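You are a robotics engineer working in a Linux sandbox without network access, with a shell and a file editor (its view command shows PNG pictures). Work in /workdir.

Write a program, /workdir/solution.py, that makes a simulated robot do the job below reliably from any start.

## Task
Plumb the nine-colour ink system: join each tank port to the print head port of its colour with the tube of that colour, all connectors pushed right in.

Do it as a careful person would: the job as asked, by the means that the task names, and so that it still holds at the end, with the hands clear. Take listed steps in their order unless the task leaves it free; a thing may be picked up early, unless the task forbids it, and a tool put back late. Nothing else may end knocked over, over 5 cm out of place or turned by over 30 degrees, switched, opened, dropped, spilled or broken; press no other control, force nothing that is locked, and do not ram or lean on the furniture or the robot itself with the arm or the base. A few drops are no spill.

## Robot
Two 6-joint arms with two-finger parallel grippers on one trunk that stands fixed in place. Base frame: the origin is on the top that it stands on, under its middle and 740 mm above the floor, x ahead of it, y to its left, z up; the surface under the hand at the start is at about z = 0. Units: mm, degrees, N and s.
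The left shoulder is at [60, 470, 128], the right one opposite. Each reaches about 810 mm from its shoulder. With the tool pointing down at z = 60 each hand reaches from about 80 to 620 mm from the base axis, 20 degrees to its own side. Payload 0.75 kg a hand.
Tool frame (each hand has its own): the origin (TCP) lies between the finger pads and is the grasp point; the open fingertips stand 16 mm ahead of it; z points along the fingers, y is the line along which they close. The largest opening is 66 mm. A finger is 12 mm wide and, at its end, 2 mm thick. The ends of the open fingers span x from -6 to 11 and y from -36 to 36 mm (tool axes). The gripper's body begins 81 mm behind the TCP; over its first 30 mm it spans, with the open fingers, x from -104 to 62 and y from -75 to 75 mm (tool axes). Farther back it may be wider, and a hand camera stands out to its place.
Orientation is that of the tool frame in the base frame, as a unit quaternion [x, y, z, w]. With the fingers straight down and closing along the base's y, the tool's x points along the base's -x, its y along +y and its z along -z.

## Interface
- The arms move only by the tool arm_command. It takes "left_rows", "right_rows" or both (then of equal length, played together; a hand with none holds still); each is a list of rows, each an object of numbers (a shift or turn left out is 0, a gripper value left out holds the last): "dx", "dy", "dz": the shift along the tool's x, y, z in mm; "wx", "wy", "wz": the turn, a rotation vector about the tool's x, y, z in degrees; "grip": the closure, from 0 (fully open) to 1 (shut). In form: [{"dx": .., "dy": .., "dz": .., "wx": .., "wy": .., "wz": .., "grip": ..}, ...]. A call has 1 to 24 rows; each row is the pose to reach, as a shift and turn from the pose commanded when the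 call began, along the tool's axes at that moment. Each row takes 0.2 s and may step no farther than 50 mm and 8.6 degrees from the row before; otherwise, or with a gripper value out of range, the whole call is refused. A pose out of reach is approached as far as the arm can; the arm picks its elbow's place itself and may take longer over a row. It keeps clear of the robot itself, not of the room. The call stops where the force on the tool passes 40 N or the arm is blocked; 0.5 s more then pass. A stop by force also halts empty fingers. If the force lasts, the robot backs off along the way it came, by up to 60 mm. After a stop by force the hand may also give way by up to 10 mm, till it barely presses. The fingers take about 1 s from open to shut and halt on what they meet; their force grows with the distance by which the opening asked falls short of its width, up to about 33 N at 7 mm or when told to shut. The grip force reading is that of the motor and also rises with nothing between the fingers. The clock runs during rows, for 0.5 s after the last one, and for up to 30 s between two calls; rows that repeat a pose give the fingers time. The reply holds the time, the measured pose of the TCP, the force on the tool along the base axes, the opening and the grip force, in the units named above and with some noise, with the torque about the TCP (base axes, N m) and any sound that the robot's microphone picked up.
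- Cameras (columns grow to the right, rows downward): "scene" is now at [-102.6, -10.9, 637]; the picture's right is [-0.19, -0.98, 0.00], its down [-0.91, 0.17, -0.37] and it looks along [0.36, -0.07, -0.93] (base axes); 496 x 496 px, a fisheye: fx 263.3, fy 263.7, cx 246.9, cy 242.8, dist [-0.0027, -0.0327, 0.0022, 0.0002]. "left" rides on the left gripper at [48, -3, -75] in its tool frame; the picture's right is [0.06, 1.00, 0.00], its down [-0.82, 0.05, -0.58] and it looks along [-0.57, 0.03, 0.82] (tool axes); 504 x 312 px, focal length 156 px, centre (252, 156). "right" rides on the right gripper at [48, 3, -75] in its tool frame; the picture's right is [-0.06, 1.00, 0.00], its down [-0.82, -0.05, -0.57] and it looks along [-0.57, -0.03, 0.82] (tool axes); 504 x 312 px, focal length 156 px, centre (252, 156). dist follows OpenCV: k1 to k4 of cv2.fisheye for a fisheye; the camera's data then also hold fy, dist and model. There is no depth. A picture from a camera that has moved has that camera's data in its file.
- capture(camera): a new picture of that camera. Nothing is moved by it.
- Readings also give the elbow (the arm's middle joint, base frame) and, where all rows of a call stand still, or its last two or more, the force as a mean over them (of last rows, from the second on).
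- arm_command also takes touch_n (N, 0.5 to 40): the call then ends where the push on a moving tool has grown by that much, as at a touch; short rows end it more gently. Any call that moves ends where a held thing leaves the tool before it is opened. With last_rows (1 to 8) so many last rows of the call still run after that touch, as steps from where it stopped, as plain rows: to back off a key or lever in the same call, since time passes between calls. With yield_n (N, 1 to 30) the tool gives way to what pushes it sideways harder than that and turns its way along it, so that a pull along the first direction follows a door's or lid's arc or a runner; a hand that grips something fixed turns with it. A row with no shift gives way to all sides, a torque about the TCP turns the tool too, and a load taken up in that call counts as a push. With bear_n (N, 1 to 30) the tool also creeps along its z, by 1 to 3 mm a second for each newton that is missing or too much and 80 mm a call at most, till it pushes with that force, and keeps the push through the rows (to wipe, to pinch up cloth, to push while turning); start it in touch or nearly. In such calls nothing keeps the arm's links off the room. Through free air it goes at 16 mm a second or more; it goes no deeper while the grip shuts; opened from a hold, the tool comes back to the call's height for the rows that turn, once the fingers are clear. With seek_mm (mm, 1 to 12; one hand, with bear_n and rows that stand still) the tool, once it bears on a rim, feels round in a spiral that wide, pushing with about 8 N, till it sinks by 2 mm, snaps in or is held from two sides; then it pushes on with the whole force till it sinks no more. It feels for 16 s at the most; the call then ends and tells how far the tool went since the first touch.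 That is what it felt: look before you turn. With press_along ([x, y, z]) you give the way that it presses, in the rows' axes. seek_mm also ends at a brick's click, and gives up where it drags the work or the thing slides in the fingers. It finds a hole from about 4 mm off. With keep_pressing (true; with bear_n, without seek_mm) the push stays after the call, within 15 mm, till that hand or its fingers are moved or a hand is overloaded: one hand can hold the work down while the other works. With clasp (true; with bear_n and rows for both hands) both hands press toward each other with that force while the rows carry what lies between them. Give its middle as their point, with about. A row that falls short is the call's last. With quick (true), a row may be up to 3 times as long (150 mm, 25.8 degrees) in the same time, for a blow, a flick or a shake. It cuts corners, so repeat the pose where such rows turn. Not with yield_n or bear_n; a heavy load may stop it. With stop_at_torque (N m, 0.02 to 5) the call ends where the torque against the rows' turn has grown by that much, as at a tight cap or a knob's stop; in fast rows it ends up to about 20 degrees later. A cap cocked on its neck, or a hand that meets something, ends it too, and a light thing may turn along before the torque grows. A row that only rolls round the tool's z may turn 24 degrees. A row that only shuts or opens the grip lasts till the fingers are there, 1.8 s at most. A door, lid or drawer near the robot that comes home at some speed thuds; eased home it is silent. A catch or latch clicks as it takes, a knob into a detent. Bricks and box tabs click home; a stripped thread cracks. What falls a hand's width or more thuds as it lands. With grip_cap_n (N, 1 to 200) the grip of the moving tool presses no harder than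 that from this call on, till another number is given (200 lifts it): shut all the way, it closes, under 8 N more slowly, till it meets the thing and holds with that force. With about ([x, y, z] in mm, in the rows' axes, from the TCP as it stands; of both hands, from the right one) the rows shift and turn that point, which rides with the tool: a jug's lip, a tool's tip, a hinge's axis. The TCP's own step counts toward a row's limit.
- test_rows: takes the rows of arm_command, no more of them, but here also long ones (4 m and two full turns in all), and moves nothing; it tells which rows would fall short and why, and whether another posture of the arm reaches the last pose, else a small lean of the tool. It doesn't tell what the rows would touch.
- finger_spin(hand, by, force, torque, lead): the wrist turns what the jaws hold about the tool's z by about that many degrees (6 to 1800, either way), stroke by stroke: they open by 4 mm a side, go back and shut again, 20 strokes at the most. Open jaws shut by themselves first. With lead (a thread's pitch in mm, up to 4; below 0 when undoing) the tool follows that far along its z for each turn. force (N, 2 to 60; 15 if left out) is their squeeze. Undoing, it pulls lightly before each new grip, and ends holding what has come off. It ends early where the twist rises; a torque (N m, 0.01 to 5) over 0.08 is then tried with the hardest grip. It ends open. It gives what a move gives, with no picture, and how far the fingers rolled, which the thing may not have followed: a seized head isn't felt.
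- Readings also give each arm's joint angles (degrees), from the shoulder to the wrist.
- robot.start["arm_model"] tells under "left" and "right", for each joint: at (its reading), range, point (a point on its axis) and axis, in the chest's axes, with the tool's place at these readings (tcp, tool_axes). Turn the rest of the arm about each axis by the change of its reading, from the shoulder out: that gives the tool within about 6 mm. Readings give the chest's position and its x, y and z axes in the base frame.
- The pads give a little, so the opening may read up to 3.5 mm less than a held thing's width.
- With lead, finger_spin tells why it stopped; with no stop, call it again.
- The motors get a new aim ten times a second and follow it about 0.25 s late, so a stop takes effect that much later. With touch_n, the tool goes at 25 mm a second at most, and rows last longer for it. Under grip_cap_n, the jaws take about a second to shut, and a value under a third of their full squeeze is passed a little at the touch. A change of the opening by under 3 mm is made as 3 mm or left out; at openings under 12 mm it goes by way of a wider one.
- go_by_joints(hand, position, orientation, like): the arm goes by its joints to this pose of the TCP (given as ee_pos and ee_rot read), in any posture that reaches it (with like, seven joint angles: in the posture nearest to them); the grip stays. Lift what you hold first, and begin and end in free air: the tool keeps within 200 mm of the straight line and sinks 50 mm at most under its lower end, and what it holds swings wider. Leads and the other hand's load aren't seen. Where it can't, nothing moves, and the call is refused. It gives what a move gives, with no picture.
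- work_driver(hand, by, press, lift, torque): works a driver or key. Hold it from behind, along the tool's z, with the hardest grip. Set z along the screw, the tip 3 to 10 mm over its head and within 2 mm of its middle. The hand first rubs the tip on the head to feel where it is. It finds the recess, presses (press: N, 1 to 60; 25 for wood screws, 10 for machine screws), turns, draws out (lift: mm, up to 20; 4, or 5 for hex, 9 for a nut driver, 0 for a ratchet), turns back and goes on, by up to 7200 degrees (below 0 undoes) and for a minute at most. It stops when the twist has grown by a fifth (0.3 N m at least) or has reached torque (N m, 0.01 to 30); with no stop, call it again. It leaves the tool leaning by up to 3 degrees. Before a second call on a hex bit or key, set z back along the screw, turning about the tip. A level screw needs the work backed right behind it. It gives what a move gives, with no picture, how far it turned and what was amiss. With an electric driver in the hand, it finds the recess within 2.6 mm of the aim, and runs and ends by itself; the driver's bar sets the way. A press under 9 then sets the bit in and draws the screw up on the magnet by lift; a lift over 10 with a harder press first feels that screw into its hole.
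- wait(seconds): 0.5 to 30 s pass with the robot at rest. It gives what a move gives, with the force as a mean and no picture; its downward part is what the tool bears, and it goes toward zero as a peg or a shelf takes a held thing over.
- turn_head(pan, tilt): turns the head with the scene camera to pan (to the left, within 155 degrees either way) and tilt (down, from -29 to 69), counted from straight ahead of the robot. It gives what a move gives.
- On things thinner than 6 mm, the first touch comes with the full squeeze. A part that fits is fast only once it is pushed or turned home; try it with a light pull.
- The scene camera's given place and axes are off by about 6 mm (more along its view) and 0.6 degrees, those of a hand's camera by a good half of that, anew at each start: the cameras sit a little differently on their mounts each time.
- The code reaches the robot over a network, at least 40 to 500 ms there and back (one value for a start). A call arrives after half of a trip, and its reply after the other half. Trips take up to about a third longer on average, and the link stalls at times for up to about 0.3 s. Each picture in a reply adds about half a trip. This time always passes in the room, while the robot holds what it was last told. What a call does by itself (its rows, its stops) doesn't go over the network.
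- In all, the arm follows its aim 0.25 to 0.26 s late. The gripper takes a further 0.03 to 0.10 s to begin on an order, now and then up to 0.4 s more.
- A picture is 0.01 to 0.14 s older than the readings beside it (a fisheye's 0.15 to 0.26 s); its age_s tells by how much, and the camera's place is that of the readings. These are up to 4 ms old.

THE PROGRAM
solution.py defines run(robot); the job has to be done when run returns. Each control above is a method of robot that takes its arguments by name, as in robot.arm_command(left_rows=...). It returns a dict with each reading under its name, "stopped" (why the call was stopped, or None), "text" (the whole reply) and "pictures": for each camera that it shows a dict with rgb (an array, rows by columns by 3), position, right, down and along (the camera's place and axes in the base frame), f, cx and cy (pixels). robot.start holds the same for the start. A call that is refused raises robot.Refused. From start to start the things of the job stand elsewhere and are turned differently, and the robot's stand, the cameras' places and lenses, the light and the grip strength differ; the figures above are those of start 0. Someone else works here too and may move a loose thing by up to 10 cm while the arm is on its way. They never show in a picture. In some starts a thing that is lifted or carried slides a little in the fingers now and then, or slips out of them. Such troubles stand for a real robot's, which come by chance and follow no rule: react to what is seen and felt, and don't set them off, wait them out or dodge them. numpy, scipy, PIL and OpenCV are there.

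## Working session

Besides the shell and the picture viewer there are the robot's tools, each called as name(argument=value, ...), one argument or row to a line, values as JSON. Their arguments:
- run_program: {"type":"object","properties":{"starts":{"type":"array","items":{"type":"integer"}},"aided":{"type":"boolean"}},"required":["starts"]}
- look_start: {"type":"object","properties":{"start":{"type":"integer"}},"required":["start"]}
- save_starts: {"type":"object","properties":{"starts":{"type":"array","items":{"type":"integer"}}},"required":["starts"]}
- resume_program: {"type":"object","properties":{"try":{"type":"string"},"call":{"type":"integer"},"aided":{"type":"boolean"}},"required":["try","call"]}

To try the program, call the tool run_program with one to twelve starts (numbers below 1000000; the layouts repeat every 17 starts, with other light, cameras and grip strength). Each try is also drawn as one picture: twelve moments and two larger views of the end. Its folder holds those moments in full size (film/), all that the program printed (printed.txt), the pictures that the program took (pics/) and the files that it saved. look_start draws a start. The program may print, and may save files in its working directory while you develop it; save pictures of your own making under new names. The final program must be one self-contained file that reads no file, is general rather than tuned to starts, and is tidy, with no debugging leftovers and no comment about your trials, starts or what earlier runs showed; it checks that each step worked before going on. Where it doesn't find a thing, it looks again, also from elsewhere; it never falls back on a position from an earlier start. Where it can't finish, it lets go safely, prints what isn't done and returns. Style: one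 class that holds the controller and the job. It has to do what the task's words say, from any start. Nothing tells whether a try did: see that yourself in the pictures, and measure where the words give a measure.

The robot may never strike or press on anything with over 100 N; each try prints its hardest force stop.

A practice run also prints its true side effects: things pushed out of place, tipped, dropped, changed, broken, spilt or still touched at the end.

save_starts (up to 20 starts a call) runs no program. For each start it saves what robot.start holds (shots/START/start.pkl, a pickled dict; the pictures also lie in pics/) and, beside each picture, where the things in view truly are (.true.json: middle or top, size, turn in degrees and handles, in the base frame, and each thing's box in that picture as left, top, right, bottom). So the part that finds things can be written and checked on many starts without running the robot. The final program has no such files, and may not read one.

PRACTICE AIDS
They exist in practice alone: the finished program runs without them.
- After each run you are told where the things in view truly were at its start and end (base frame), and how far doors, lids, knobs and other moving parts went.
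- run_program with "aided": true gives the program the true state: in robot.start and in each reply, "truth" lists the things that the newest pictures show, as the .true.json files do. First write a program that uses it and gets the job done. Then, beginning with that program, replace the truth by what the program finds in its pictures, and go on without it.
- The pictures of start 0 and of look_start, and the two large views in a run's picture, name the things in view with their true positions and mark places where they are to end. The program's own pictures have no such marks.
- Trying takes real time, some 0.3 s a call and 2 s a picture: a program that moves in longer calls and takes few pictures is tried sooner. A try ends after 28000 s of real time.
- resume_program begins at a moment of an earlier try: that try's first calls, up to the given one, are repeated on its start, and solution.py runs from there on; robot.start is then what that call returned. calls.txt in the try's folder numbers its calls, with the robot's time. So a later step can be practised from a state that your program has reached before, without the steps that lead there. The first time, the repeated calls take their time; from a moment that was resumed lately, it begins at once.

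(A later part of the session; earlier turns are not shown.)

```bash
cd /workdir/dev; cat src/70_job.py; cat src/60_plug.py
```

```text
    # ---------------------------------------------------------------- the job

    def prepare(self):
        """Finds the panels, calibrates each arm at its own, and notes where the connectors lie."""
        for pan, tilt in ((15, 50), (5, 56), (24, 44)):
            self.robot.turn_head(pan=pan, tilt=tilt)
            self.robot.wait(seconds=.5)
            self.left.panel, self.right.panel = self.find_panels(self.look())
            with suppress(Setback):
                if min(arm.panel.score for arm in self.arms) > 12:
                    for arm in self.arms:
                        self.calibrate(arm)
                        self.survey(arm)
                    return
            for arm in self.arms:
                self.park(arm)
        raise Setback('the panels are not to be seen')

    def park(self, arm):
        pose = np.array([320, 100 + 330 * arm.side, 200]), posture(0, 0)
        try:
            self.travel(arm, pose)
        except Setback:
            self.anchor(arm, self.solve(arm, pose, arm.neutral)[0])

    def dragged(self, arm, ink):
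        """Where the other end of a tube is likely to lie once the arm has plugged in its own."""
        far = self.other(arm).known[ink]
        span = np.linalg.norm(self.port(arm, ink)[0] - far.place)
        inward = max(span - 520, 0) + .3 * min(span - 500, 0)
        return lying(far.place[0], far.place[1] + arm.side * inward, far.yaw)

    def foresee(self, ink, done):
        """A tube's two connectors and its rough course, once the ends marked in done are plugged in."""
        ends = []
        for arm, plugged, opposite in zip(self.arms, done, done[::-1]):
            if plugged:
                place, axes = self.port(arm, ink)
                ends.append(lying(*(place - 13 * axes[:, 0])[:2], arm.panel.guess[2]))
            elif opposite and ink not in self.other(arm).plugged:
                ends.append(self.dragged(self.other(arm), ink))
            else:
                ends.append(arm.known[ink])
        first, last = (end.place for end in ends)
        bow = np.sqrt(max(TUBE ** 2 - (first - last) @ (first - last), 100 ** 2)) / 2
        second, third = (end.place - bow * end.ahead for end in ends)
        t = np.linspace(0, 1, 80)[:, None]
        return ends, (1 - t) ** 3 * first + 3 * t * (1 - t) * ((1 - t) * second + t * third) + t ** 3 * last

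    @staticmethod
    def cover(connector, course, done):
        """How much a tube's course is in the way of the fingers at a loose connector, from 0 to 1."""
        gap = np.linalg.norm(course - connector.place + 5 * connector.ahead, axis=1).min()
        return np.exp(-(gap / 35) ** 2) if any(done) else .3 * np.exp(-(gap / 15) ** 2)

    def overhead(self, ink, connector):
        """How much the other tubes that are plugged in are likely to be in the way at a connector."""
        stages = {tube: [tube in arm.plugged for arm in self.arms] for tube in range(9) if tube != ink}
        return max((self.cover(connector, self.foresee(tube, done)[1], done)
                    for tube, done in stages.items() if any(done)), default=0)

    def choose_end(self, candidates):
        """The end to plug in next, so that in all the tubes come to lie over loose ends the least.
        A table has an axis for each tube, along which none, one, the other or both ends are in."""
        stages = (0, 0), (1, 0), (0, 1), (1, 1)
        now = [(ink in self.left.plugged) + 2 * (ink in self.right.plugged) for ink in range(9)]
        tubes = [[self.foresee(ink, done) for done in stages] for ink in range(9)]
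        along = lambda ink, values: np.float32(values).reshape(np.where(np.arange(9) == ink, 4, 1))
        ahead = [np.mean([end.place[0] for end in tube[0][0]]) for tube in tubes]
        moves = {}
        for side, arm in enumerate(self.arms):
            for ink in set(range(9)) - arm.plugged:
                first, second = (tubes[ink][stage][0][side] for stage in (0, 2 - side))
                span = np.linalg.norm(self.port(arm, ink)[0] - tubes[ink][0][0][1 - side].place)
                alone = along(ink, [1, 0, 0, 0])
                cost = (alone * abs(span - 510) / 600
                        + along(ink, np.arange(4) == now[ink]) * self.awkwardness(arm, ink))
                for tube in set(range(9)) - {ink}:
                    before, after = (along(tube, [self.cover(end, course, done) for (_, course), done
                                                  in zip(tubes[tube], stages)]) for end in (first, second))
                    waiting = along(tube, [1, 0, 0, 0]) * max(0, ahead[tube] - ahead[ink]) / 1000
                    covered = (alone * before + (1 - alone) * after) * (2.5 if ink in SHADES else 1)
                    cost = cost + covered + waiting + along(tube, [0, .02, .02, 0])
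                moves[side, ink] = cost.astype(np.float32)
        rest = np.full([4] * 9, np.inf, np.float32)
        rest[(3,) * 9] = 0
        total = lambda side, ink: moves[side, ink] + rest.take(np.arange(4) | 1 << side, ink)
        for _ in moves:
            for move in moves:
                rest = np.minimum(rest, total(*move))
        side, ink = min(candidates, key=lambda move: total(*move)[tuple(now)])
        self.note('plan', '%.2f' % total(side, ink)[tuple(now)], '%.2f' % moves[side, ink][tuple(now)])
        return side, ink

    def awkwardness(self, arm, ink):
        """From 0 for a connector that can be taken straight from behind to .6 for one out of reach."""
        connector = arm.known[ink]
        if connector.awkwardness is None:
            grasp = self.plan_grasp(arm, connector)
            connector.awkwardness = .6 if grasp is None else (np.abs(grasp).sum() / 80) ** 2
        return connector.awkwardness

    def connect(self, arm, ink):
        """Plugs in the arm's end of a tube, and takes it up afresh if that goes wrong."""
        other = self.other(arm)
        for fussy in (True, True, False):
            try:
                arm.overview = self.look_down(arm, (320, 100 + 330 * arm.side))
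                self.fetch(arm, ink)
                self.plug(arm, ink, fussy)
                other.known[ink] = self.dragged(arm, ink)
                break
            except Setback as setback:
                self.note('SETBACK', setback)
                self.troubles[arm.name, ink] = str(setback)
                self.let_go(arm)
                arm.anchored = False
                if ink in arm.plugged or self.pops:
                    break
        else:
            with suppress(Setback):
                self.reseat(arm, ink)  # it may have stayed in the port when it slipped
        self.park(arm)

    def mend(self):
        """After the sound of a connector coming loose, tries them, starting where the hand was."""
        while self.pops:
            where = self.pops.pop()
            ports = sorted(((arm, ink) for arm in self.arms for ink in arm.plugged),
                           key=lambda port: np.linalg.norm(self.port(*port)[0] - where))
            for arm, ink in ports:
                loose = False
                with suppress(Setback):
                    loose = self.reseat(arm, ink)
                self.park(arm)
                if loose:
                    break

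    def inspect(self, arm):
        """Looks down on a panel, and tries each port in which no connector of its colour shows."""
        origin, frame = self.panel_pose(arm)
        view = self.look_down(arm, origin - 25 * frame[:, 0], 180)
        body = grid(np.arange(-22, -5, 4), [-3, 0, 3], [3]) @ frame.T
        for ink in sorted(arm.plugged):
            shows = sample(view.inks[..., ink], project(view, self.port(arm, ink)[0] + body)).mean()
            self.note('shows', NAMES[ink], '%.2f' % shows)
            if shows < .3:
                self.reseat(arm, ink)

    def plug_all(self, turns):
        """Works through the ends. One that fails waits for the others, and has six turns in all."""
        while True:
            ends = [(side, ink) for side, arm in enumerate(self.arms) for ink in range(9)
                    if ink not in arm.plugged and turns[side, ink] < 6]
            if not ends:
                return
            fewest = min(turns[end] // 2 for end in ends)
            side, ink = self.choose_end([end for end in ends if turns[end] // 2 == fewest])
            turns[side, ink] += 1
            self.connect(self.arms[side], ink)
            self.mend()

    def do_job(self):
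        try:
            self.prepare()
            turns = np.zeros((2, 9), int)
            for _ in range(3):
                self.plug_all(turns)
                before = [set(arm.plugged) for arm in self.arms]
                for arm in self.arms:
                    with suppress(Setback):
                        self.inspect(arm)
                    self.park(arm)
                self.mend()
                if before == [arm.plugged for arm in self.arms]:
                    break
        except Exception as trouble:
            print('Cannot go on:', trouble)
            self.note('CRASH', __import__('traceback').format_exc())
            for arm in self.arms:
                self.let_go(arm)
        missing = [(arm, ink) for arm in self.arms for ink in range(9) if ink not in arm.plugged]
        for arm, ink in missing:
            print(f'Not done: the {NAMES[ink]} tube is not in its {arm.serves} port;',
                  self.troubles.get((arm.name, ink), 'it was not reached'))
        if not missing:
            print('All nine tubes are plugged in at both ends.')


def run(robot):
    InkPlumber(robot).do_job()
    # ---------------------------------------------------------------- plugging in

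    @staticmethod
    def held_points(held, points, change=None):
        """Points of the held connector in the tool's frame. A change is its shift along,
        across and up, and the degrees by which its pin points up and to the left."""
        change = (held.change if change is None else change)[..., None, :]
        along, across, up = np.moveaxis(np.asarray(points, float) + [4.5, 0, 0], -1, 0)
        pitch, yaw = np.radians(change[..., 3]), np.radians(change[..., 4])
        local = np.stack([along * np.cos(pitch) - up * np.sin(pitch) - 4.5, across + along * yaw,
                          along * np.sin(pitch) + up * np.cos(pitch)], -1) + change[..., :3]
        return held.seat[0] + local @ held.seat[1].T

    def measure_held(self, view):
        """Finds how the connector sits in the fingers from its pin and the outline of its rear."""
        arm, held = view.arm, view.arm.held
        tool = self.true_chain(arm, view.q)
        camera = tool[1].T @ (view.pose[0] - tool[0]), tool[1].T @ view.pose[1]
        logs = np.log(cv2.GaussianBlur(view.image, (0, 0), .6) + 6)
        lacking = np.log(1.1 / RGB[held.ink])
        white = logs @ (lacking / lacking.sum()).astype(np.float32)
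        pin = np.r_[grid([0], [-1.2, 0, 1.2], [0]), grid([0], [-1.2, 1.2], [-2.6, 2.6]),
                    grid([0], [-3.8, 3.8], [0])] + [12.3, 0, 4.3]
        angles = np.radians(np.r_[np.linspace(-60, -10, 5), np.linspace(190, 240, 5)])
        rim = np.c_[0 * angles, np.cos(angles), np.sin(angles)]
        at = lambda image, points, changes: sample(
            image, project(view, self.held_points(held, points, changes), camera))

        def evidence(changes):
            levels = at(white, pin, changes)[..., 0]
            inner, outer = (at(logs, rim * radius - [14.3, 0, 0], changes) for radius in (5.2, 7.3))
            edge = np.linalg.norm(outer - inner, axis=-1)
            return levels[:, :3].mean(1) - levels[:, 3:].mean(1), np.sqrt(edge).mean(1)

        spread = np.array([2.5, .5, .5, 1.5, 1.5])

        def score(changes):
            blob, edge = evidence(changes)
            return 30 * np.log(np.maximum(blob, 0) + .1) + 30 * np.log(edge) - 2 * np.log1p((changes / spread) ** 2 / 3).sum(1)

        held.change = self.search(score, spread * [1, 1.5, 2, 2, 1], 9)
        held.evidence = [value[0] for value in evidence(held.change[None])]
        held.pin_shows = evidence(held.change[None])[0][0] > .5

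    def measure_port(self, view, ink):
        """The true middle of a port, where the picture shows its dark hole in a light ring."""
        place, axes = self.port(view.arm, ink)
        angles = np.linspace(0, 2 * np.pi, 20, endpoint=False)
        circle = np.c_[0 * angles, np.cos(angles), np.sin(angles)]
        logs = np.log(cv2.GaussianBlur(view.image.mean(-1), (0, 0), .6) + 10)

        def score(shifts):
            middles = np.c_[0 * shifts[:, 0], shifts][:, None]
            ring, hole = (sample(logs, project(view, place + (middles + circle * radius) @ axes.T))[..., 0]
                          for radius in (3.5, 2.1))
            return np.tanh(ring - hole).mean(1)

        shifts = grid(*[np.arange(-4, 4.1, .4)] * 2)
        shift = shifts[score(shifts).argmax()]
        shift = shift + self.search(lambda trials: score(shift + trials), [.3, .3], 3)
        self.hole = shift, score(shift[None])[0]
        return place + axes @ [0, *shift] if score(shift[None])[0] > .25 and np.abs(shift).max() < 2.5 else place

    def tip_at(self, arm, port):
        """Where the held pin's tip is in a port's frame."""
        place, axes = self.tool(arm)
        return (place + axes @ self.held_points(arm.held, [[TIP, 0, 0]])[0] - port.place) @ port.axes

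    def facing(self, arm, port, depth, side=0, up=0):
        """The tool's pose that puts the pin's tip at a place in a port's frame."""
        axes = port.axes @ posture(0, np.clip(TILT - arm.held.change[3], 15, 38), port.lean)
        tip = self.held_points(arm.held, [[TIP, 0, 0]])[0]
        return port.place + port.axes @ [depth, side, up] - axes @ tip, axes

    def take_aim(self, arm, port):
        """Looks at the pin and the port from close by."""
        self.glide(arm, self.facing(arm, port, -14))
        self.check_hold(arm)
        view = self.look(arm)
        self.sight_panel(view, NAMES[arm.held.ink], (1.5, .7))
        self.measure_held(view)
        port.place = self.measure_port(view, arm.held.ink)

    def feel_depth(self, arm, port):
        """Touches the panel above the port with the pin. That tells how far the pin is from the
        camera, which no picture can."""
        self.glide(arm, self.facing(arm, port, -12, up=11))
        for depth in np.arange(-9, 10, 1.5):
            self.move(arm, self.facing(arm, port, depth, up=11))
            reached = self.tip_at(arm, port)[0]
            self.note('feel', depth, self.tip_at(arm, port), arm.force)
            if depth - reached > 1.8:
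                break
        self.move(arm, self.facing(arm, port, reached - 23, up=5))
        if abs(reached) > 5.5:
            self.note('felt', '%.1f' % reached)
            raise Setback('its connector sits badly in the fingers')
        middle, lie = arm.held.seat
        ray = self.held_points(arm.held, [[TIP, 0, 0]])[0] - arm.mount[0]
        arm.held.seat, arm.held.sure = (middle - ray / (ray @ lie[:, 0]) * (reached - .3), lie), True
        self.note('felt', '%.1f' % reached)
        self.move(arm, self.facing(arm, port, -21))

    def press(self, arm, port, most):
        """Pushes along the port with up to most newtons till the connector snaps in. Gives up if the
        pin does not sink, or if the hand veers off as it does when the connector turns in the fingers."""
        tips = [self.tip_at(arm, port)]
        for force in (6, *range(11, most + 1, 4)):
            pose = self.facing(arm, port, *(tips[-1] + [1, 0, 0]))
            stopped = self.push(arm, pose, force * port.axes[:, 0])['stopped']
            tips.append(self.tip_at(arm, port))
            self.note('push', force, tips[-1], arm.force, arm.snapped)
            stuck = force == 11 and tips[2][0] < min(tips[1][0] + .9, tips[0][0] + 2.5)
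            veered = np.linalg.norm((tips[-1] - tips[0])[1:]) > 2.3 or tips[-1][0] > 15
            if arm.snapped or stopped or stuck or veered:
                break
        self.relax(arm)

    def insert(self, arm, port, most):
        """Lines the pin up with the hole, sets it in and pushes."""
        self.glide(arm, self.facing(arm, port, -7.5))
        for depth in (-4, -2.5):
            miss = self.glide(arm, self.facing(arm, port, depth)) @ port.axes
            self.note('before', self.tip_at(arm, port))
            if np.linalg.norm(miss[1:]) < .6 or miss[0] > 1.6:
                break
        if np.linalg.norm(miss[1:]) < 2:
            self.move(arm, self.facing(arm, port, 2))
            self.note('tap', self.tip_at(arm, port), arm.force)
            self.press(arm, port, most)

    def approach(self, arm, ink):
        """A port, with the least lean of the hand at which the arm can push into it."""
        place, axes = self.port(arm, ink)
        port = SimpleNamespace(place=place, axes=axes, lean=0)
        while abs(port.lean) < 45 and not self.reaches(arm, self.facing(arm, port, 22, up=5)):
            port.lean -= 5 * arm.side
        port.slant = axes @ posture(0, 0, port.lean)[:, 2]
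        return port

    def leave(self, arm, port):
        """Opens just enough to clear the connector and its neighbours, and lifts the hand away."""
        arm.held = None
        self.set_grip(arm, SNUG + 1)
        place, axes = self.tool(arm)
        self.move(arm, *((place - rise * port.slant - back * port.axes[:, 0], axes)
                         for rise, back in ((25, 4), (65, 20))), hold=0)

    def sits_well(self, held, fussy):
        """Whether a connector is held so that a push will not turn it in the fingers."""
        slid = held.change[0] + (held.seat[0] - self.seat()[0]) @ held.seat[1][:, 0]
        if fussy:
            return slid > -6 and held.pin_shows and (np.abs(held.change) < [7, 2, 2, 5, 5]).all()
        return slid > -6 and (np.abs(held.change) < [9, 4, 3, 10, 9]).all()

    def plug(self, arm, ink, fussy):
        """Carries the held connector to its port, pushes it home and lets go of it."""
        port = self.approach(arm, ink)
        self.travel(arm, self.facing(arm, port, -32, up=25), self.facing(arm, port, -32))
        self.glide(arm, self.facing(arm, port, -23), gain=1)
        arm.snapped = False
        for most in (23, 31):
            trim = arm.trim
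            self.take_aim(arm, port)
            if not arm.held.sure or (np.abs(arm.held.change) > [5, 2, 2, 4, 4]).any():
                self.feel_depth(arm, port)
                self.take_aim(arm, port)
            if not self.sits_well(arm.held, fussy):
                raise Setback('its connector sits badly in the fingers')
            self.insert(arm, port, most)
            if arm.snapped:
                arm.plugged.add(ink)
                self.note('plugged')
                self.leave(arm, port)
                return
            arm.trim, arm.held.sure = trim, False
            self.move(arm, self.facing(arm, port, -23))
            if not arm.anchored:
                break
        raise Setback('its pin does not go into the port')

    def holds_fast(self, arm, port):
        """Whether the connector in the fingers stays in its port under a light pull."""
        tip = self.tip_at(arm, port)
        self.move(arm, self.facing(arm, port, *(tip - [8, 0, 0])))
        self.note('pull', tip, self.tip_at(arm, port), arm.force)
        return tip[0] - self.tip_at(arm, port)[0] < 5.5

    def reseat(self, arm, ink):
        """Takes hold of whatever is in a port and pushes it home, or lays it down if it stays loose.
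        Tells whether anything was amiss."""
        arm.held, arm.snapped = SimpleNamespace(), False
        self.hold(arm, ink)
        port = self.approach(arm, ink)
        pose = self.facing(arm, port, 7)
        over = lambda rise: (pose[0] - rise * port.slant, pose[1])
        try:
            self.travel(arm, over(60), grip=SNUG + 1)
            self.glide(arm, over(35), over(22), gain=1)
            self.glide(arm, pose)
            self.set_grip(arm, 0)
            self.note('reseat', NAMES[ink], arm.width)
            if arm.width > 9:
                self.press(arm, port, 23)
                if arm.snapped or self.holds_fast(arm, port):
                    self.relax(arm)
                    arm.plugged.add(ink)
                    return arm.snapped
                arm.plugged.discard(ink)
                self.move(arm, self.facing(arm, port, -23))
                self.let_go(arm)
            elif ink in arm.plugged:
                arm.plugged.remove(ink)
                arm.known[ink] = lying(*(port.place - 60 * port.axes[:, 0])[:2], arm.panel.guess[2])
            return True
        finally:
            if arm.held:
                self.leave(arm, port)

    def note(self, *words):
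        pass
```

```bash
cd /workdir/dev; cp ../runs/028_start41/solution.py ../solution.py; diff <(cat src/*.py) ../runs/028_start41/solution.py | head -300
```

```text
24,25c24
< BLACK, GREY = NAMES.index('black'), NAMES.index('grey')
< SHADES = {BLACK: (.45, .8), GREY: (.8, .45)}
---
> SHADES = {NAMES.index('black'): (.45, .8), NAMES.index('grey'): (.8, .45)}
759,762c758
<         pale, body = (cut(view.inks[..., layers].max(-1)) - .45 * shown for layers in ([GREY, -1], [ink]))
<         gains = 2 * pale, body, body  # of the pixels that the pin, the side and the rear face cover
<         if ink == GREY:  # nearly as pale as its pin, and its rear face takes on the table's tint
<             gains = pale + cut(view.inks[..., -1]) - .3 * shown, body, np.maximum(body, -.2)
---
>         pin, body = (cut(view.inks[..., layers].max(-1)) - .45 * shown for layers in ([1, -1], [ink]))
775c771
<                 for label, part in enumerate((pixels[:16], pixels[16:], pixels[24:]), 1):
---
>                 for label, part in enumerate(np.split(pixels, 2), 1):
777c773
<                 merit[i] += sum(gain[parts == label].sum() for label, gain in enumerate(gains, 1))
---
>                 merit[i] += 2 * pin[parts == 1].sum() + body[parts == 2].sum()
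884c880
<         clearance = (grid([-104, 62], [-75, 75], [-81]) @ pose[1][2]).min() + pose[0][2]
---
>         clearance = (grid([62], [-75, 75], [-81]) @ pose[1][2]).min() + pose[0][2]
890c886
<         pitch = np.clip(connector.pitch * 1.1, -34, 20)
---
>         pitch = np.clip(connector.pitch, -24, 20)
1125d1120
<         held.pin_shows = evidence(held.change[None])[0][0] > .5
1186,1197c1181,1190
<     def press(self, arm, port, most):
<         """Pushes along the port with up to most newtons till the connector snaps in. Gives up if the
<         pin does not sink, or if the hand veers off as it does when the connector turns in the fingers."""
<         tips = [self.tip_at(arm, port)]
<         for force in (6, *range(11, most + 1, 4)):
<             pose = self.facing(arm, port, *(tips[-1] + [1, 0, 0]))
<             stopped = self.push(arm, pose, force * port.axes[:, 0])['stopped']
<             tips.append(self.tip_at(arm, port))
<             self.note('push', force, tips[-1], arm.force, arm.snapped)
<             stuck = force == 11 and tips[2][0] < min(tips[1][0] + .9, tips[0][0] + 2.5)
<             veered = np.linalg.norm((tips[-1] - tips[0])[1:]) > 2.3 or tips[-1][0] > 15
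<             if arm.snapped or stopped or stuck or veered:
---
>     def press(self, arm, port, forces):
>         """Pushes along the port with growing forces, till the connector snaps in."""
>         across = self.tip_at(arm, port)[1:]
>         for force in forces:
>             if arm.snapped:
>                 break
>             pose = self.facing(arm, port, self.tip_at(arm, port)[0] + 1, *across)
>             reply = self.push(arm, pose, force * port.axes[:, 0])
>             self.note('push', force, self.tip_at(arm, port), arm.force, arm.snapped)
>             if reply['stopped'] or self.tip_at(arm, port)[0] > 15:
1199d1191
<         self.relax(arm)
1201,1203c1193,1195
<     def insert(self, arm, port, most):
<         """Lines the pin up with the hole, sets it in and pushes."""
<         self.glide(arm, self.facing(arm, port, -7.5))
---
>     def insert(self, arm, port, side, up, most):
>         """Sets the pin into the hole and, if it enters, pushes with up to most newtons."""
>         self.glide(arm, self.facing(arm, port, -7.5, side, up))
1205c1197
<             miss = self.glide(arm, self.facing(arm, port, depth)) @ port.axes
---
>             miss = self.glide(arm, self.facing(arm, port, depth, side, up)) @ port.axes
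1209,1212c1201,1211
<         if np.linalg.norm(miss[1:]) < 2:
<             self.move(arm, self.facing(arm, port, 2))
<             self.note('tap', self.tip_at(arm, port), arm.force)
<             self.press(arm, port, most)
---
>         if np.linalg.norm(miss[1:]) > 2:
>             return
>         self.move(arm, self.facing(arm, port, 2, side, up))
>         self.note('tap', self.tip_at(arm, port), arm.force)
>         depths = [self.tip_at(arm, port)[0]]
>         for force in (6, 11):
>             self.press(arm, port, [force])
>             depths.append(self.tip_at(arm, port)[0])
>         if min(depths[1] + .9, depths[0] + 2.5) < depths[2] < 15:
>             self.press(arm, port, range(15, most + 1, 4))
>         self.relax(arm)
1231,1238c1230
<     def sits_well(self, held, fussy):
<         """Whether a connector is held so that a push will not turn it in the fingers."""
<         slid = held.change[0] + (held.seat[0] - self.seat()[0]) @ held.seat[1][:, 0]
<         if fussy:
<             return slid > -6 and held.pin_shows and (np.abs(held.change) < [7, 2, 2, 5, 5]).all()
<         return slid > -6 and (np.abs(held.change) < [9, 4, 3, 10, 9]).all()
< 
<     def plug(self, arm, ink, fussy):
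---
>     def plug(self, arm, ink):
1242a1235
>         aside = 1.3 * yawed(self.random.uniform(0, 360))[:2, 0]
1244c1237
<         for most in (23, 31):
---
>         for attempt, offset in enumerate((0, 0, 1, -1)):
1247c1240
<             if not arm.held.sure or (np.abs(arm.held.change) > [5, 2, 2, 4, 4]).any():
---
>             if not arm.held.sure or attempt == 0 and (np.abs(arm.held.change) > [5, 2, 2, 4, 4]).any():
1250c1243,1244
<             if not self.sits_well(arm.held, fussy):
---
>             slid = arm.held.change[0] + (arm.held.seat[0] - self.seat()[0]) @ arm.held.seat[1][:, 0]
>             if slid < -6 or (np.abs(arm.held.change) > [9, 4, 3, 10, 9]).any():
1252c1246
<             self.insert(arm, port, most)
---
>             self.insert(arm, port, *(offset * aside), 31 if attempt else 23)
1258c1252
<             arm.trim, arm.held.sure = trim, False
---
>             arm.trim, arm.held.sure = trim, attempt > 0
1260,1261d1253
<             if not arm.anchored:
<                 break
1264,1270d1255
<     def holds_fast(self, arm, port):
<         """Whether the connector in the fingers stays in its port under a light pull."""
<         tip = self.tip_at(arm, port)
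<         self.move(arm, self.facing(arm, port, *(tip - [8, 0, 0])))
<         self.note('pull', tip, self.tip_at(arm, port), arm.force)
<         return tip[0] - self.tip_at(arm, port)[0] < 5.5
< 
1272,1273c1257,1258
<         """Takes hold of whatever is in a port and pushes it home, or lays it down if it stays loose.
<         Tells whether anything was amiss."""
---
>         """Takes hold of whatever is in a port and pushes it. Tells whether the port was found empty,
>         or its connector loose."""
1285,1297c1270,1278
<             if arm.width > 9:
<                 self.press(arm, port, 23)
<                 if arm.snapped or self.holds_fast(arm, port):
<                     self.relax(arm)
<                     arm.plugged.add(ink)
<                     return arm.snapped
<                 arm.plugged.discard(ink)
<                 self.move(arm, self.facing(arm, port, -23))
<                 self.let_go(arm)
<             elif ink in arm.plugged:
<                 arm.plugged.remove(ink)
<                 arm.known[ink] = lying(*(port.place - 60 * port.axes[:, 0])[:2], arm.panel.guess[2])
<             return True
---
>             if arm.width < 9:
>                 if ink in arm.plugged:
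>                     arm.plugged.remove(ink)
>                     arm.known[ink] = lying(*(port.place - 60 * port.axes[:, 0])[:2], arm.panel.guess[2])
>                 return True
>             self.press(arm, port, (11, 17, 23))
>             self.relax(arm)
>             arm.plugged.add(ink)
>             return arm.snapped
1299,1300c1280
<             if arm.held:
<                 self.leave(arm, port)
---
>             self.leave(arm, port)
1410c1390
<         for fussy in (True, True, False):
---
>         for _ in range(3):
1414c1394
<                 self.plug(arm, ink, fussy)
---
>                 self.plug(arm, ink)
1443,1455c1423,1425
<     def inspect(self, arm):
<         """Looks down on a panel, and tries each port in which no connector of its colour shows."""
<         origin, frame = self.panel_pose(arm)
<         view = self.look_down(arm, origin - 25 * frame[:, 0], 180)
<         body = grid(np.arange(-22, -5, 4), [-3, 0, 3], [3]) @ frame.T
<         for ink in sorted(arm.plugged):
<             shows = sample(view.inks[..., ink], project(view, self.port(arm, ink)[0] + body)).mean()
<             self.note('shows', NAMES[ink], '%.2f' % shows)
<             if shows < .3:
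<                 self.reseat(arm, ink)
< 
<     def plug_all(self, turns):
<         """Works through the ends. One that fails waits for the others, and has six turns in all."""
---
>     def plug_all(self):
>         """Works through the ends. One that fails waits for the others, and has four turns in all."""
>         turns = np.zeros((2, 9), int)
1458c1428
<                     if ink not in arm.plugged and turns[side, ink] < 6]
---
>                     if ink not in arm.plugged and turns[side, ink] < 4]
1470,1480c1440
<             turns = np.zeros((2, 9), int)
<             for _ in range(3):
<                 self.plug_all(turns)
<                 before = [set(arm.plugged) for arm in self.arms]
<                 for arm in self.arms:
<                     with suppress(Setback):
<                         self.inspect(arm)
<                     self.park(arm)
<                 self.mend()
<                 if before == [arm.plugged for arm in self.arms]:
<                     break
---
>             self.plug_all()
1495a1456,1542
> 
> 
> import pickle, time, traceback, copy
> np.set_printoptions(precision=1, suppress=True, linewidth=220)
> def say(*a): print(*a, file=open('notes.txt', 'a'))
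> class Spy:
>     def __init__(s, robot):
>         s.r = robot; s.start = robot.start; s.Refused = robot.Refused; s.n = 0; s.last = robot.start; s.truth = robot.start.get('truth')
>     def __getattr__(s, name):
>         def f(**kw):
>             t = time.time(); r = getattr(s.r, name)(**kw); s.n += 1
>             if 'clock' in r: s.last = r
>             if r.get('truth'): s.truth = r['truth']
>             o = {k: (len(v) if 'rows' in k else v) for k, v in kw.items()}
>             extra = ' | '.join(l for l in r['text'].split('\n') if not l.startswith(('clock', 'left_', 'right_', 'stops so far', 'chest', 'head pan', 'truth', 'left joints', 'right joints'))) if name != 'capture' else ''
>             say('#%d' % s.n, name, o, 't', r.get('clock'), 'real %.1f' % (time.time()-t), extra[:400])
>             if extra and name == 'arm_command' and extra != 'heard: snap': say('>', s.n, 'TEXT', extra[:300])
>             return r
>         return f
> class Dev(InkPlumber):
>     def __init__(s, robot, path=None):
>         s.kept = []; s.stage = ''; s.ink = None
>         if path: s.robot = Spy(robot); s.restore('/workdir/runs/'+path)
>         else: super().__init__(Spy(robot))
>     def command(s, arm, aims, grip=None, **kw):
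>         q0 = arm.q; r = super().command(arm, aims, grip, **kw)
>         rec = dict(n=s.robot.n, arm=arm.name, q0=q0, q=arm.q, aim=s.solve(arm, aims[-1], arm.q, s.chain)[0], rows=len(aims), t=r['clock'], stopped=r['stopped'], w=arm.width, stage=s.stage,
>                    W=np.r_[r[arm.name+'_wrist_force'], r[arm.name+'_torque']], known=arm.anchored)
>         pickle.dump(rec, open('rec.pkl', 'ab')); return r
>     def note(s, *a): say('>', s.robot.n, *a)
>     def move(s, arm, *poses, **kw):
>         r = super().move(arm, *poses, **kw)
>         p, R = s.tool(arm)
>         say('   ', arm.name, 'at', p, 'err', p-poses[-1][0], np.degrees(turn_of(R@poses[-1][1].T)), 'F', arm.force, 'w', arm.width, 'way', arm.way.astype(int), 'trim', arm.trim)
>         return r
>     def look(s, arm=None):
>         v = super().look(arm)
>         import sys
>         a = arm and copy.deepcopy(SimpleNamespace(**{k: x for k, x in vars(arm).items() if k not in ('sightings', 'overview')}))
>         s.kept.append(dict(vars(v), arm=a, image=cv2.imencode('.png', v.image.astype(np.uint8))[1], n=s.robot.n, tool=arm and s.tool(arm), truth=s.robot.truth, by=sys._getframe(1).f_code.co_name, ink=s.ink, stage=s.stage))
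>         return v
>     def sight_panel(s, view, label, *a, **k):
>         ok = super().sight_panel(view, label, *a, **k)
>         if ok: f = view.arm.sightings[label]; say('    sight', f.support, f.change, view.arm.errors)
>         else: s.note('sight failed')
>         return ok
>     def find_connector(s, view, ink, around, radius, *a, **k):
>         c = super().find_connector(view, ink, around, radius, *a, **k)
>         s.kept[-1].setdefault('found', []).append((ink, copy.deepcopy(c), around, radius))
>         if s.stage: s.note('found', radius, c and '%.2f %d %d %d' % (c.score, *c.place[:2], c.yaw))
>         return c
>     def plan_grasp(s, *a, **k):
>         o = super().plan_grasp(*a, **k)
>         if s.stage and (o is None or any(o)): s.note('grasp', o)
>         return o
>     def measure_held(s, view, *a, **k):
>         r = super().measure_held(view, *a, **k); h = view.arm.held
>         s.kept[-1]['held'] = copy.deepcopy(h); s.kept[-1]['pose'] = view.pose
>         s.note('held', h.change, np.round(100*np.array(h.evidence)).astype(int)); return r
>     def measure_port(s, view, ink):
>         r = super().measure_port(view, ink); s.kept[-1]['port'] = (r, s.port(view.arm, ink)[1]); s.note('hole', s.hole[0], '%.2f' % s.hole[1]); return r
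>     def trace_tube(s, view, *a):
>         r = super().trace_tube(view, *a); s.kept[-1]['path'] = r; return r
>     def connect(s, arm, ink, *a, **k):
>         s.dump(); s.ink = ink; s.stage = 'c'; s.note('=====', arm.name, NAMES[ink], 't', s.robot.last['clock'])
>         r = super().connect(arm, ink, *a, **k); s.save(); s.stage = ''; return r
>     def state(s): return {k: v for k, v in vars(s).items() if k not in ('robot', 'kept', 'overview')}
>     def dump(s, name=None):
>         keep = [a.overview for a in s.arms]
>         for a in s.arms: a.overview = None
>         pickle.dump((s.state(), s.robot.n), open('state%s.pkl' % (s.robot.n if name is None else name), 'wb'))
>         for a, o in zip(s.arms, keep): a.overview = o
>     def restore(s, path):
>         st, n = pickle.load(open(path, 'rb')); vars(s).update(st); s.robot.n = n
>         for a in s.arms:
>             a.anchored = False
>             for k in a.known.values(): vars(k).setdefault('pitch', 0)
>         vars(s).setdefault('pops', []); vars(s).setdefault('troubles', {})
>     def save(s): pickle.dump(s.kept, open('views.pkl', 'wb'))
>     def finish(s): s.save(); s.dump('')
> def guarded(d, f):
>     try: f(d)
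>     except Exception: traceback.print_exc(); say(traceback.format_exc())
>     d.finish()
> 
> 
> def run(robot): guarded(Dev(robot), Dev.do_job)
```

```bash
cd /workdir/dev; cat s.py; ls ../runs | grep 029; for d in ../runs/029_start*; do echo $d $(wc -l < $d/printed.txt) $(wc -l < $d/calls.txt); done; head -40 ../runs/029_start22/printed.txt | cut -c1-200
```

```text
import sys,re,glob
# s.py glob [all] : one line per connection
allc=len(sys.argv)>2 and sys.argv[2]=='all'
for r in sorted(glob.glob('/workdir/runs/'+sys.argv[1]),key=lambda r:(r.split('_start')[0],int(r.split('start')[1]))):
    L=[l.strip()[2:] for l in open(r+'/notes.txt') if l.startswith('> ')]
    C=[];cur=None;SH=[]
    for l in L:
        n,l=l.split(' ',1); l=re.sub(r'\s+',' ',l).replace('[ ','[').replace(' ]',']')
        if l.startswith('====='): w=l.split(); cur=dict(name=w[1][0].upper()+' '+w[2],n=n,ev=[],bad=False,ok=False,taps=0); C.append(cur); continue
        if cur is None:
            if not l.startswith(('TEXT stops','row','plan')): print('   pre',n,l[:100])
            continue
        ev=cur['ev']; w=l.split()
        if l.startswith('found'):
            if w[1]=='30': ev.append('@%s(%s)'%(n,' '.join(w[2:])))
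            elif w[2]=='None' or float(w[2])<.6: ev.append('look(%s)'%' '.join(w[2:]))
        elif l.startswith('grasp'):
            g='g'+l[6:].replace(', 22]',']').replace(' ','').replace('.0','')
            if ev and ev[-1].startswith('@'): ev.append(g)
        elif l.startswith('closed'): ev.append('t%s'%w[w.index('table')+1]+('/'+w[3] if len(w)>5 and ev[-1].startswith(('g','d')) else '')+('' if 11.3<float(w[-2])<12.8 else ' w'+w[-2]))
        elif l.startswith('held'):
            v=re.findall(r'-?[\d.]+',l); ev.append('h(%s %s %s)'%(v[0],v[2],v[3]))
        elif l.startswith('hole'):
            if float(w[-1])<.25: ev.append('nohole')
        elif l.startswith('tap'): cur['taps']+=1; ev.append('tap'+re.findall(r'-?[\d.]+',l)[0])
        elif l.startswith('push'):
            v=re.findall(r'-?[\d.]+',l)
            if l.endswith('True'): ev.append('SNAP%s:%s'%(v[0],v[1])); cur['ok']=True; cur['snap']=(float(v[0]),float(v[1]))
            elif v[0] in('11','27','32'): ev.append('p%s:%s'%(v[0],v[1]))
        elif l.startswith('SETBACK'): ev.append('!%s %s!'%(n,l[8:])); cur['bad']=True
        elif l.startswith('TEXT'):
            t=re.sub(r'stops so far: \d+, the hardest at \d+ N ?\|? ?','',l[5:]).replace('heard: snap','').strip(' |')
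            if t: ev.append('<%s %s>'%(n,t[:70])); cur['bad']=True
        elif l.startswith('plugged'): cur['ok']=True; cur.setdefault('snap',(0,0))
        elif l.startswith(('before','lean','plan')): pass
        elif l.startswith('steps'):
            v=[float(x) for x in re.findall(r'-?[\d.]+',l)]
            if v[1] or v[0]>1: ev.append('st(%.1f %d)'%(v[0],v[1]))
        elif l.startswith('down'): cur['downs']=cur.get('downs',0)+1; ev.append('d%s:%s'%(w[1],w[2])) if float(w[2])>4.5 or w[1]!='0' else 0
        elif l.startswith('outline'):
            v=float(re.findall(r'-?[\d.]+',l)[3])
            if abs(v)>7: ev.append('PITCH%+d'%v); cur['bad']=True
        elif l.startswith('shows'): SH.append(w[2])
        elif l.startswith(('feel ','sight failed')): pass
        elif l.startswith('felt'): ev.append('felt'+w[1]); cur['bad']=True
        else: ev.append('%s:%s'%(n,l[:80])); cur['bad']=True
    good=[c for c in C if c['ok'] and not c['bad'] and c['taps']==1]
    done={c['name'] for c in C if c['ok']}
    print('##',r.split('/')[-1],'done',len(done),'clean',len(good),'shows',' '.join(x[1:] if x[0]=='0' else '1' for x in SH),' '.join('%s%.1f'%(c['name'][0],c['snap'][1]) for c in good) if allc else '')
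    for c in C:
        if c not in good or (len(sys.argv)>2 and sys.argv[2]=='full'): print(c['n'],c['name'],' '.join(c['ev']))
029_start22
029_start30
029_start46
029_start47
029_start48
029_start49
029_start50
029_start51
029_start52
029_start53
029_start54
029_start55
../runs/029_start22 1 756
../runs/029_start30 1 2237
../runs/029_start46 1 624
../runs/029_start47 3 7319
../runs/029_start48 1 1176
../runs/029_start49 18 8620
../runs/029_start50 1 713
../runs/029_start51 17 11806
../runs/029_start52 1 1873
../runs/029_start53 1 624
../runs/029_start54 1 662
../runs/029_start55 1 654
All nine tubes are plugged in at both ends.
```

```bash
cd /workdir/dev; cat > s2.py <<'E'
import re
s=open('s.py').read()
s=s.replace("    C=[];cur=None","    k=[i for i,l in enumerate(L) if ' shows ' in l]; SHW=[l.split()[3] for l in L if ' shows ' in l][:18]; tot=L[-1].split()[0]; L=L[:k[0]] if k else L[:2500]\n    C=[];cur=None")
s=s.replace("    good=[","    SH=SHW; print('main calls',L[-1].split()[0],'total',tot)\n    good=[")
exec(s)
E
python3 s2.py '029_start*' | cut -c1-520 | head -130
```

```text
main calls 698 total 755
## 029_start22 done 18 clean 13 shows .99 .67 .96 .94 .99 .99 .99 .99 .97 .70 .89 .99 .99 .98 .98 .99 .96 .99 
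87 L teal @93(1.49 472 460 92) g[-8,-24,0] t3.0/4.5 h(-2.2 0. -0.6) tap1. p11:4. h(-6.2 0.1 -0.3) felt-1.4 h(-6.3 0.2 0.2) tap1.5 p11:5.5 SNAP19:10.9
141 R red @147(1.45 409 -172 -89) t-0.8 h(-0.7 0. -0.) felt-0.1 h(-0.7 0.1 0.2) tap0.9 p11:6.1 SNAP15:10.1
321 R grey @327(1.37 364 -246 -94) t-0.4 h(-2.4 -0.2 -1.1) tap-1.1 h(-2.3 0.3 3.2) felt-8.4 !351 its connector sits badly in the fingers! @361(1.45 317 -244 -62) t0.1 h(0.3 -0.1 -1.2) tap0.7 p11:6.4 SNAP15:10.8
381 L grey 385:covered look(0.33 394 273 83) 392:shift 106 [386.3 166. 84.3] [0, 0] 0.4 [360. 360.] 394:tube [386.8 166. 84.3] 0.74 t1.7 w2.0 @406(0.99 389 173 -80) st(3.2 0) d0:4.7 t4.7/4.7 h(-4.6 0. 0.4) !416 its connector sits badly in the fingers! @426(1.27 365 402 34) t1.7 h(1.7 0.3 2.9) tap1.2 p11:6.4 SNAP19:12.3
647 R orange look(-0.70 380 -17 101) look(0.39 218 -112 -142) @660(0.92 184 -133 -143) g[16,-24,0] st(1.0 -8) 665:shift 42 [220.2 -108.7 -143.8] [180, 0] -0.2 [280. -160.] 667:tube [219. -107.1 -140.8] 0.72 t1.0 w2.6 @679(1.46 278 -175 -76) t0.1 h(-1.9 -0.1 -1.3) tap0.7 p11:4.5 SNAP19:10.7
main calls 618 total 2236
## 029_start30 done 18 clean 17 shows 1 .20 .95 .93 .98 .97 .99 .99 .95 .85 .88 .98 1 .99 .96 1 .98 .91 
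243 R green 247:covered 253:shift 50 [419.9 -55.5 -73.] [0, 15] -0.2 [400. -140.] 255:tube [419.9 -55.5 -70.] 0.74 t1.0 w3.1 @267(1.42 404 -147 -61) t1.6 h(-1.1 -0.1 -1.3) tap1.4 p11:6.4 SNAP19:11.6
main calls 568 total 623
## 029_start46 done 18 clean 17 shows 1 .74 .96 .99 .99 .97 .99 1 .99 .83 .88 .98 1 .98 .99 .99 .95 .99 
167 L green 175:shift 202 [423.9 302.1 71.9] [0, -15] 1.1 [400. 460.] 177:tube [423.9 302.1 71.9] 0.67 t1.0 w2.8 @189(1.31 462 409 99) g[-16,-24,0] t1.1/2.8 h(0.6 -0. -0.4) tap0.7 p11:4.2 SNAP23:12.3
main calls 622 total 7318
## 029_start47 done 18 clean 17 shows .98 .53 .99 .96 .99 .98 1 .99 .98 .81 1 .23 .71 .99 .39 .31 .81 .00 
237 R green 241:covered 245:shift 50 [430.1 -65.7 -71.6] [0, 15] -0.2 [400. -140.] 247:tube [429.6 -65.9 -71.6] 0.71 t-0.2 w2.7 @259(1.35 409 -139 -54) PITCH-9 t0.9 h(-2.4 0.1 0.2) felt-2.4 h(-3.4 0.2 0.7) tap1. p11:5.1 SNAP15:9.4
main calls 858 total 1175
## 029_start48 done 18 clean 17 shows 1 .75 .94 .99 .99 .96 .95 .98 .98 .90 .72 .15 .99 .99 .99 .96 .91 .99 
505 L yellow look(None) 511:covered 515:shift 66 [368.6 297.2 78.4] [0, 0] 0.2 [320. 420.] 517:tube [364.6 298. 69.4] 0.86 t3.0 w2.8 <523 heard: pop, pop> @529(1.46 294 432 91) t0.9 h(-0.8 -0.1 -1.4) tap1.8 p11:7. SNAP15:11.1 555:reseat teal 12.0 p11:6.5 559:pull [6.6 -0.3 0.8] [0.3 -0.3 0.8] [8.2 -3.1 -1.6] <560 heard: pop> 568:reseat blue 0.0
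571 L blue 575:covered 580:shift 42 [404. 385.5 -9.9] [0, 0] -0.4 [380. 340.] 582:tube [403.7 383.5 -6.9] 0.89 t0.6 w0.5 !587 the fingers missed its tube! 594:covered 599:shift 42 [403.4 384.6 -11.] [0, 0] -0.4 [380. 340.] 601:tube [403.1 382.6 -8.] 0.88 t0.4 w0.8 !606 the fingers missed its tube! 613:covered 618:shift 42 [404.2 384.3 -10.9] [0, 0] -0.4 [380. 340.] 620:tube [404. 382.8 -7.9] 0.90 t0.5 w0.8 !625 the fingers missed its tube! 632:reseat blue 0.0
665 R orange look(-0.84 348 -36 -179) look(-0.27 188 -43 -151) @678(1.35 182 -93 -124) g[24,-6,0] st(2.1 -8) d-8:1.4 t1.4/1.4 h(8.5 0.5 0.8) felt1.3 h(8.7 0.4 0.6) !705 its connector sits badly in the fingers! @715(1.39 300 -224 -67) st(1.3 0) t2.3 h(1.5 0.1 -1.) tap1.6 p11:1.7 h(1.5 0.1 -0.7) felt1.7 h(2. 0. -1.4) !754 its pin does not go into the port! @764(1.44 358 -228 -47) t2.4 h(0.3 0.3 0.4) tap1.7 p11:6. SNAP19:12.
813 L blue 817:covered 825:shift 42 [411.6 330.9 49.2] [0, -15] -0.4 [340. 440.] 827:tube [411.6 330.9 52.2] 0.88 t3.1 w2.5 @839(1.48 352 457 52) t0.7 h(-0.5 0.1 0.1) tap0.7 p11:4.9 SNAP19:11.1
main calls 669 total 8619
## 029_start49 done 18 clean 15 shows 1 .19 .97 .92 .96 .98 .99 .99 .98 .71 .95 .33 .80 1 .34 .03 .76 .00 
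218 R green @224(1.36 349 -131 -91) t-0.0 h(-3. -0. -0.3) tap0.4 p11:1.7 h(-3.1 0. -0.1) nohole felt-0.7 h(-3.4 0. 0.2) tap1. p11:5.3 SNAP19:11.2
324 R black @330(1.33 325 -132 -106) t-0.0 h(-0.7 0. -0.6) nohole h(-0.6 -0. -0.7) felt-0.1 h(-0.8 0. -0.3) tap0.6 p11:5.5 SNAP15:11.
561 R orange @568(1.36 162 -129 -74) t-1.5 h(0.1 0.1 -0.1) h(0.2 0.1 -0.) felt-0.8 h(-0.1 0.2 0.6) tap1. p11:5.6 SNAP15:10.4
main calls 617 total 712
## 029_start50 done 18 clean 17 shows .98 .56 .96 .99 .99 .98 .99 .99 .99 .94 .99 .30 .80 .98 .37 .16 .85 .00 
91 L teal @97(1.51 443 408 89) g[0,-18,0] t1.5/1.5 <104 stopped in row 14 (left hand): the arm was blocked; the commanded pose> !104 the hand met something on its way! @115(1.41 395 446 74) PITCH-7 t1.4 h(-0.4 -0. -0.5) felt1.1 h(-0.1 -0.1 -0.8) tap1.3 p11:5.7 SNAP19:11.3
main calls 581 total 11805
## 029_start51 done 18 clean 17 shows .95 .79 .94 .98 .98 .97 .98 1 .99 .64 .99 .08 .57 .98 .24 .66 .70 .00 
366 R pink @372(1.42 329 -89 -88) t1.2 h(-3.6 -0.2 -0.6) tap-1.4 p11:-1.3 h(-3.6 -0.2 -0.5) felt-2.1 h(-4.7 0.1 1.2) tap1.4 p11:6.2 SNAP15:11.
main calls 588 total 1872
## 029_start52 done 18 clean 17 shows .98 .58 .95 .99 1 .98 .99 1 .99 .95 .81 .53 .98 .99 .59 .27 .99 .12 
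254 R pink 258:covered 262:shift 42 [346.3 -74.7 -98.4] [0, 0] -0.2 [300. -160.] 264:tube [346.3 -74.7 -98.4] 0.86 t0.2 w2.9 @276(1.44 298 -170 -72) st(1.0 -8) d-8:0.0 t0.0/0.2 h(0.9 0.1 -0.) tap0.8 p11:5.4 SNAP19:10.9
main calls 568 total 623
## 029_start53 done 18 clean 18 shows .94 .72 .94 .99 .99 .97 .99 1 .98 .74 .73 .97 1 .99 .99 .99 .95 1 
main calls 596 total 661
## 029_start54 done 18 clean 18 shows 1 .45 .99 .95 .97 .97 .97 .99 .98 .97 .89 .45 .95 .99 .62 .40 .99 .17 
main calls 586 total 653
## 029_start55 done 18 clean 17 shows .98 .56 .96 .99 .99 .98 .83 .96 .99 .94 .80 .35 .83 .99 .54 .66 .99 .05 
223 R black @229(1.24 295 -111 -88) t0.5 h(-1.7 -0.1 -0.6) tap-0.6 p11:-0.7 h(-1.7 -0.1 -0.6) felt-0.6 h(-2. -0. -0.2) tap0.6 p11:4.9 SNAP19:11.
```

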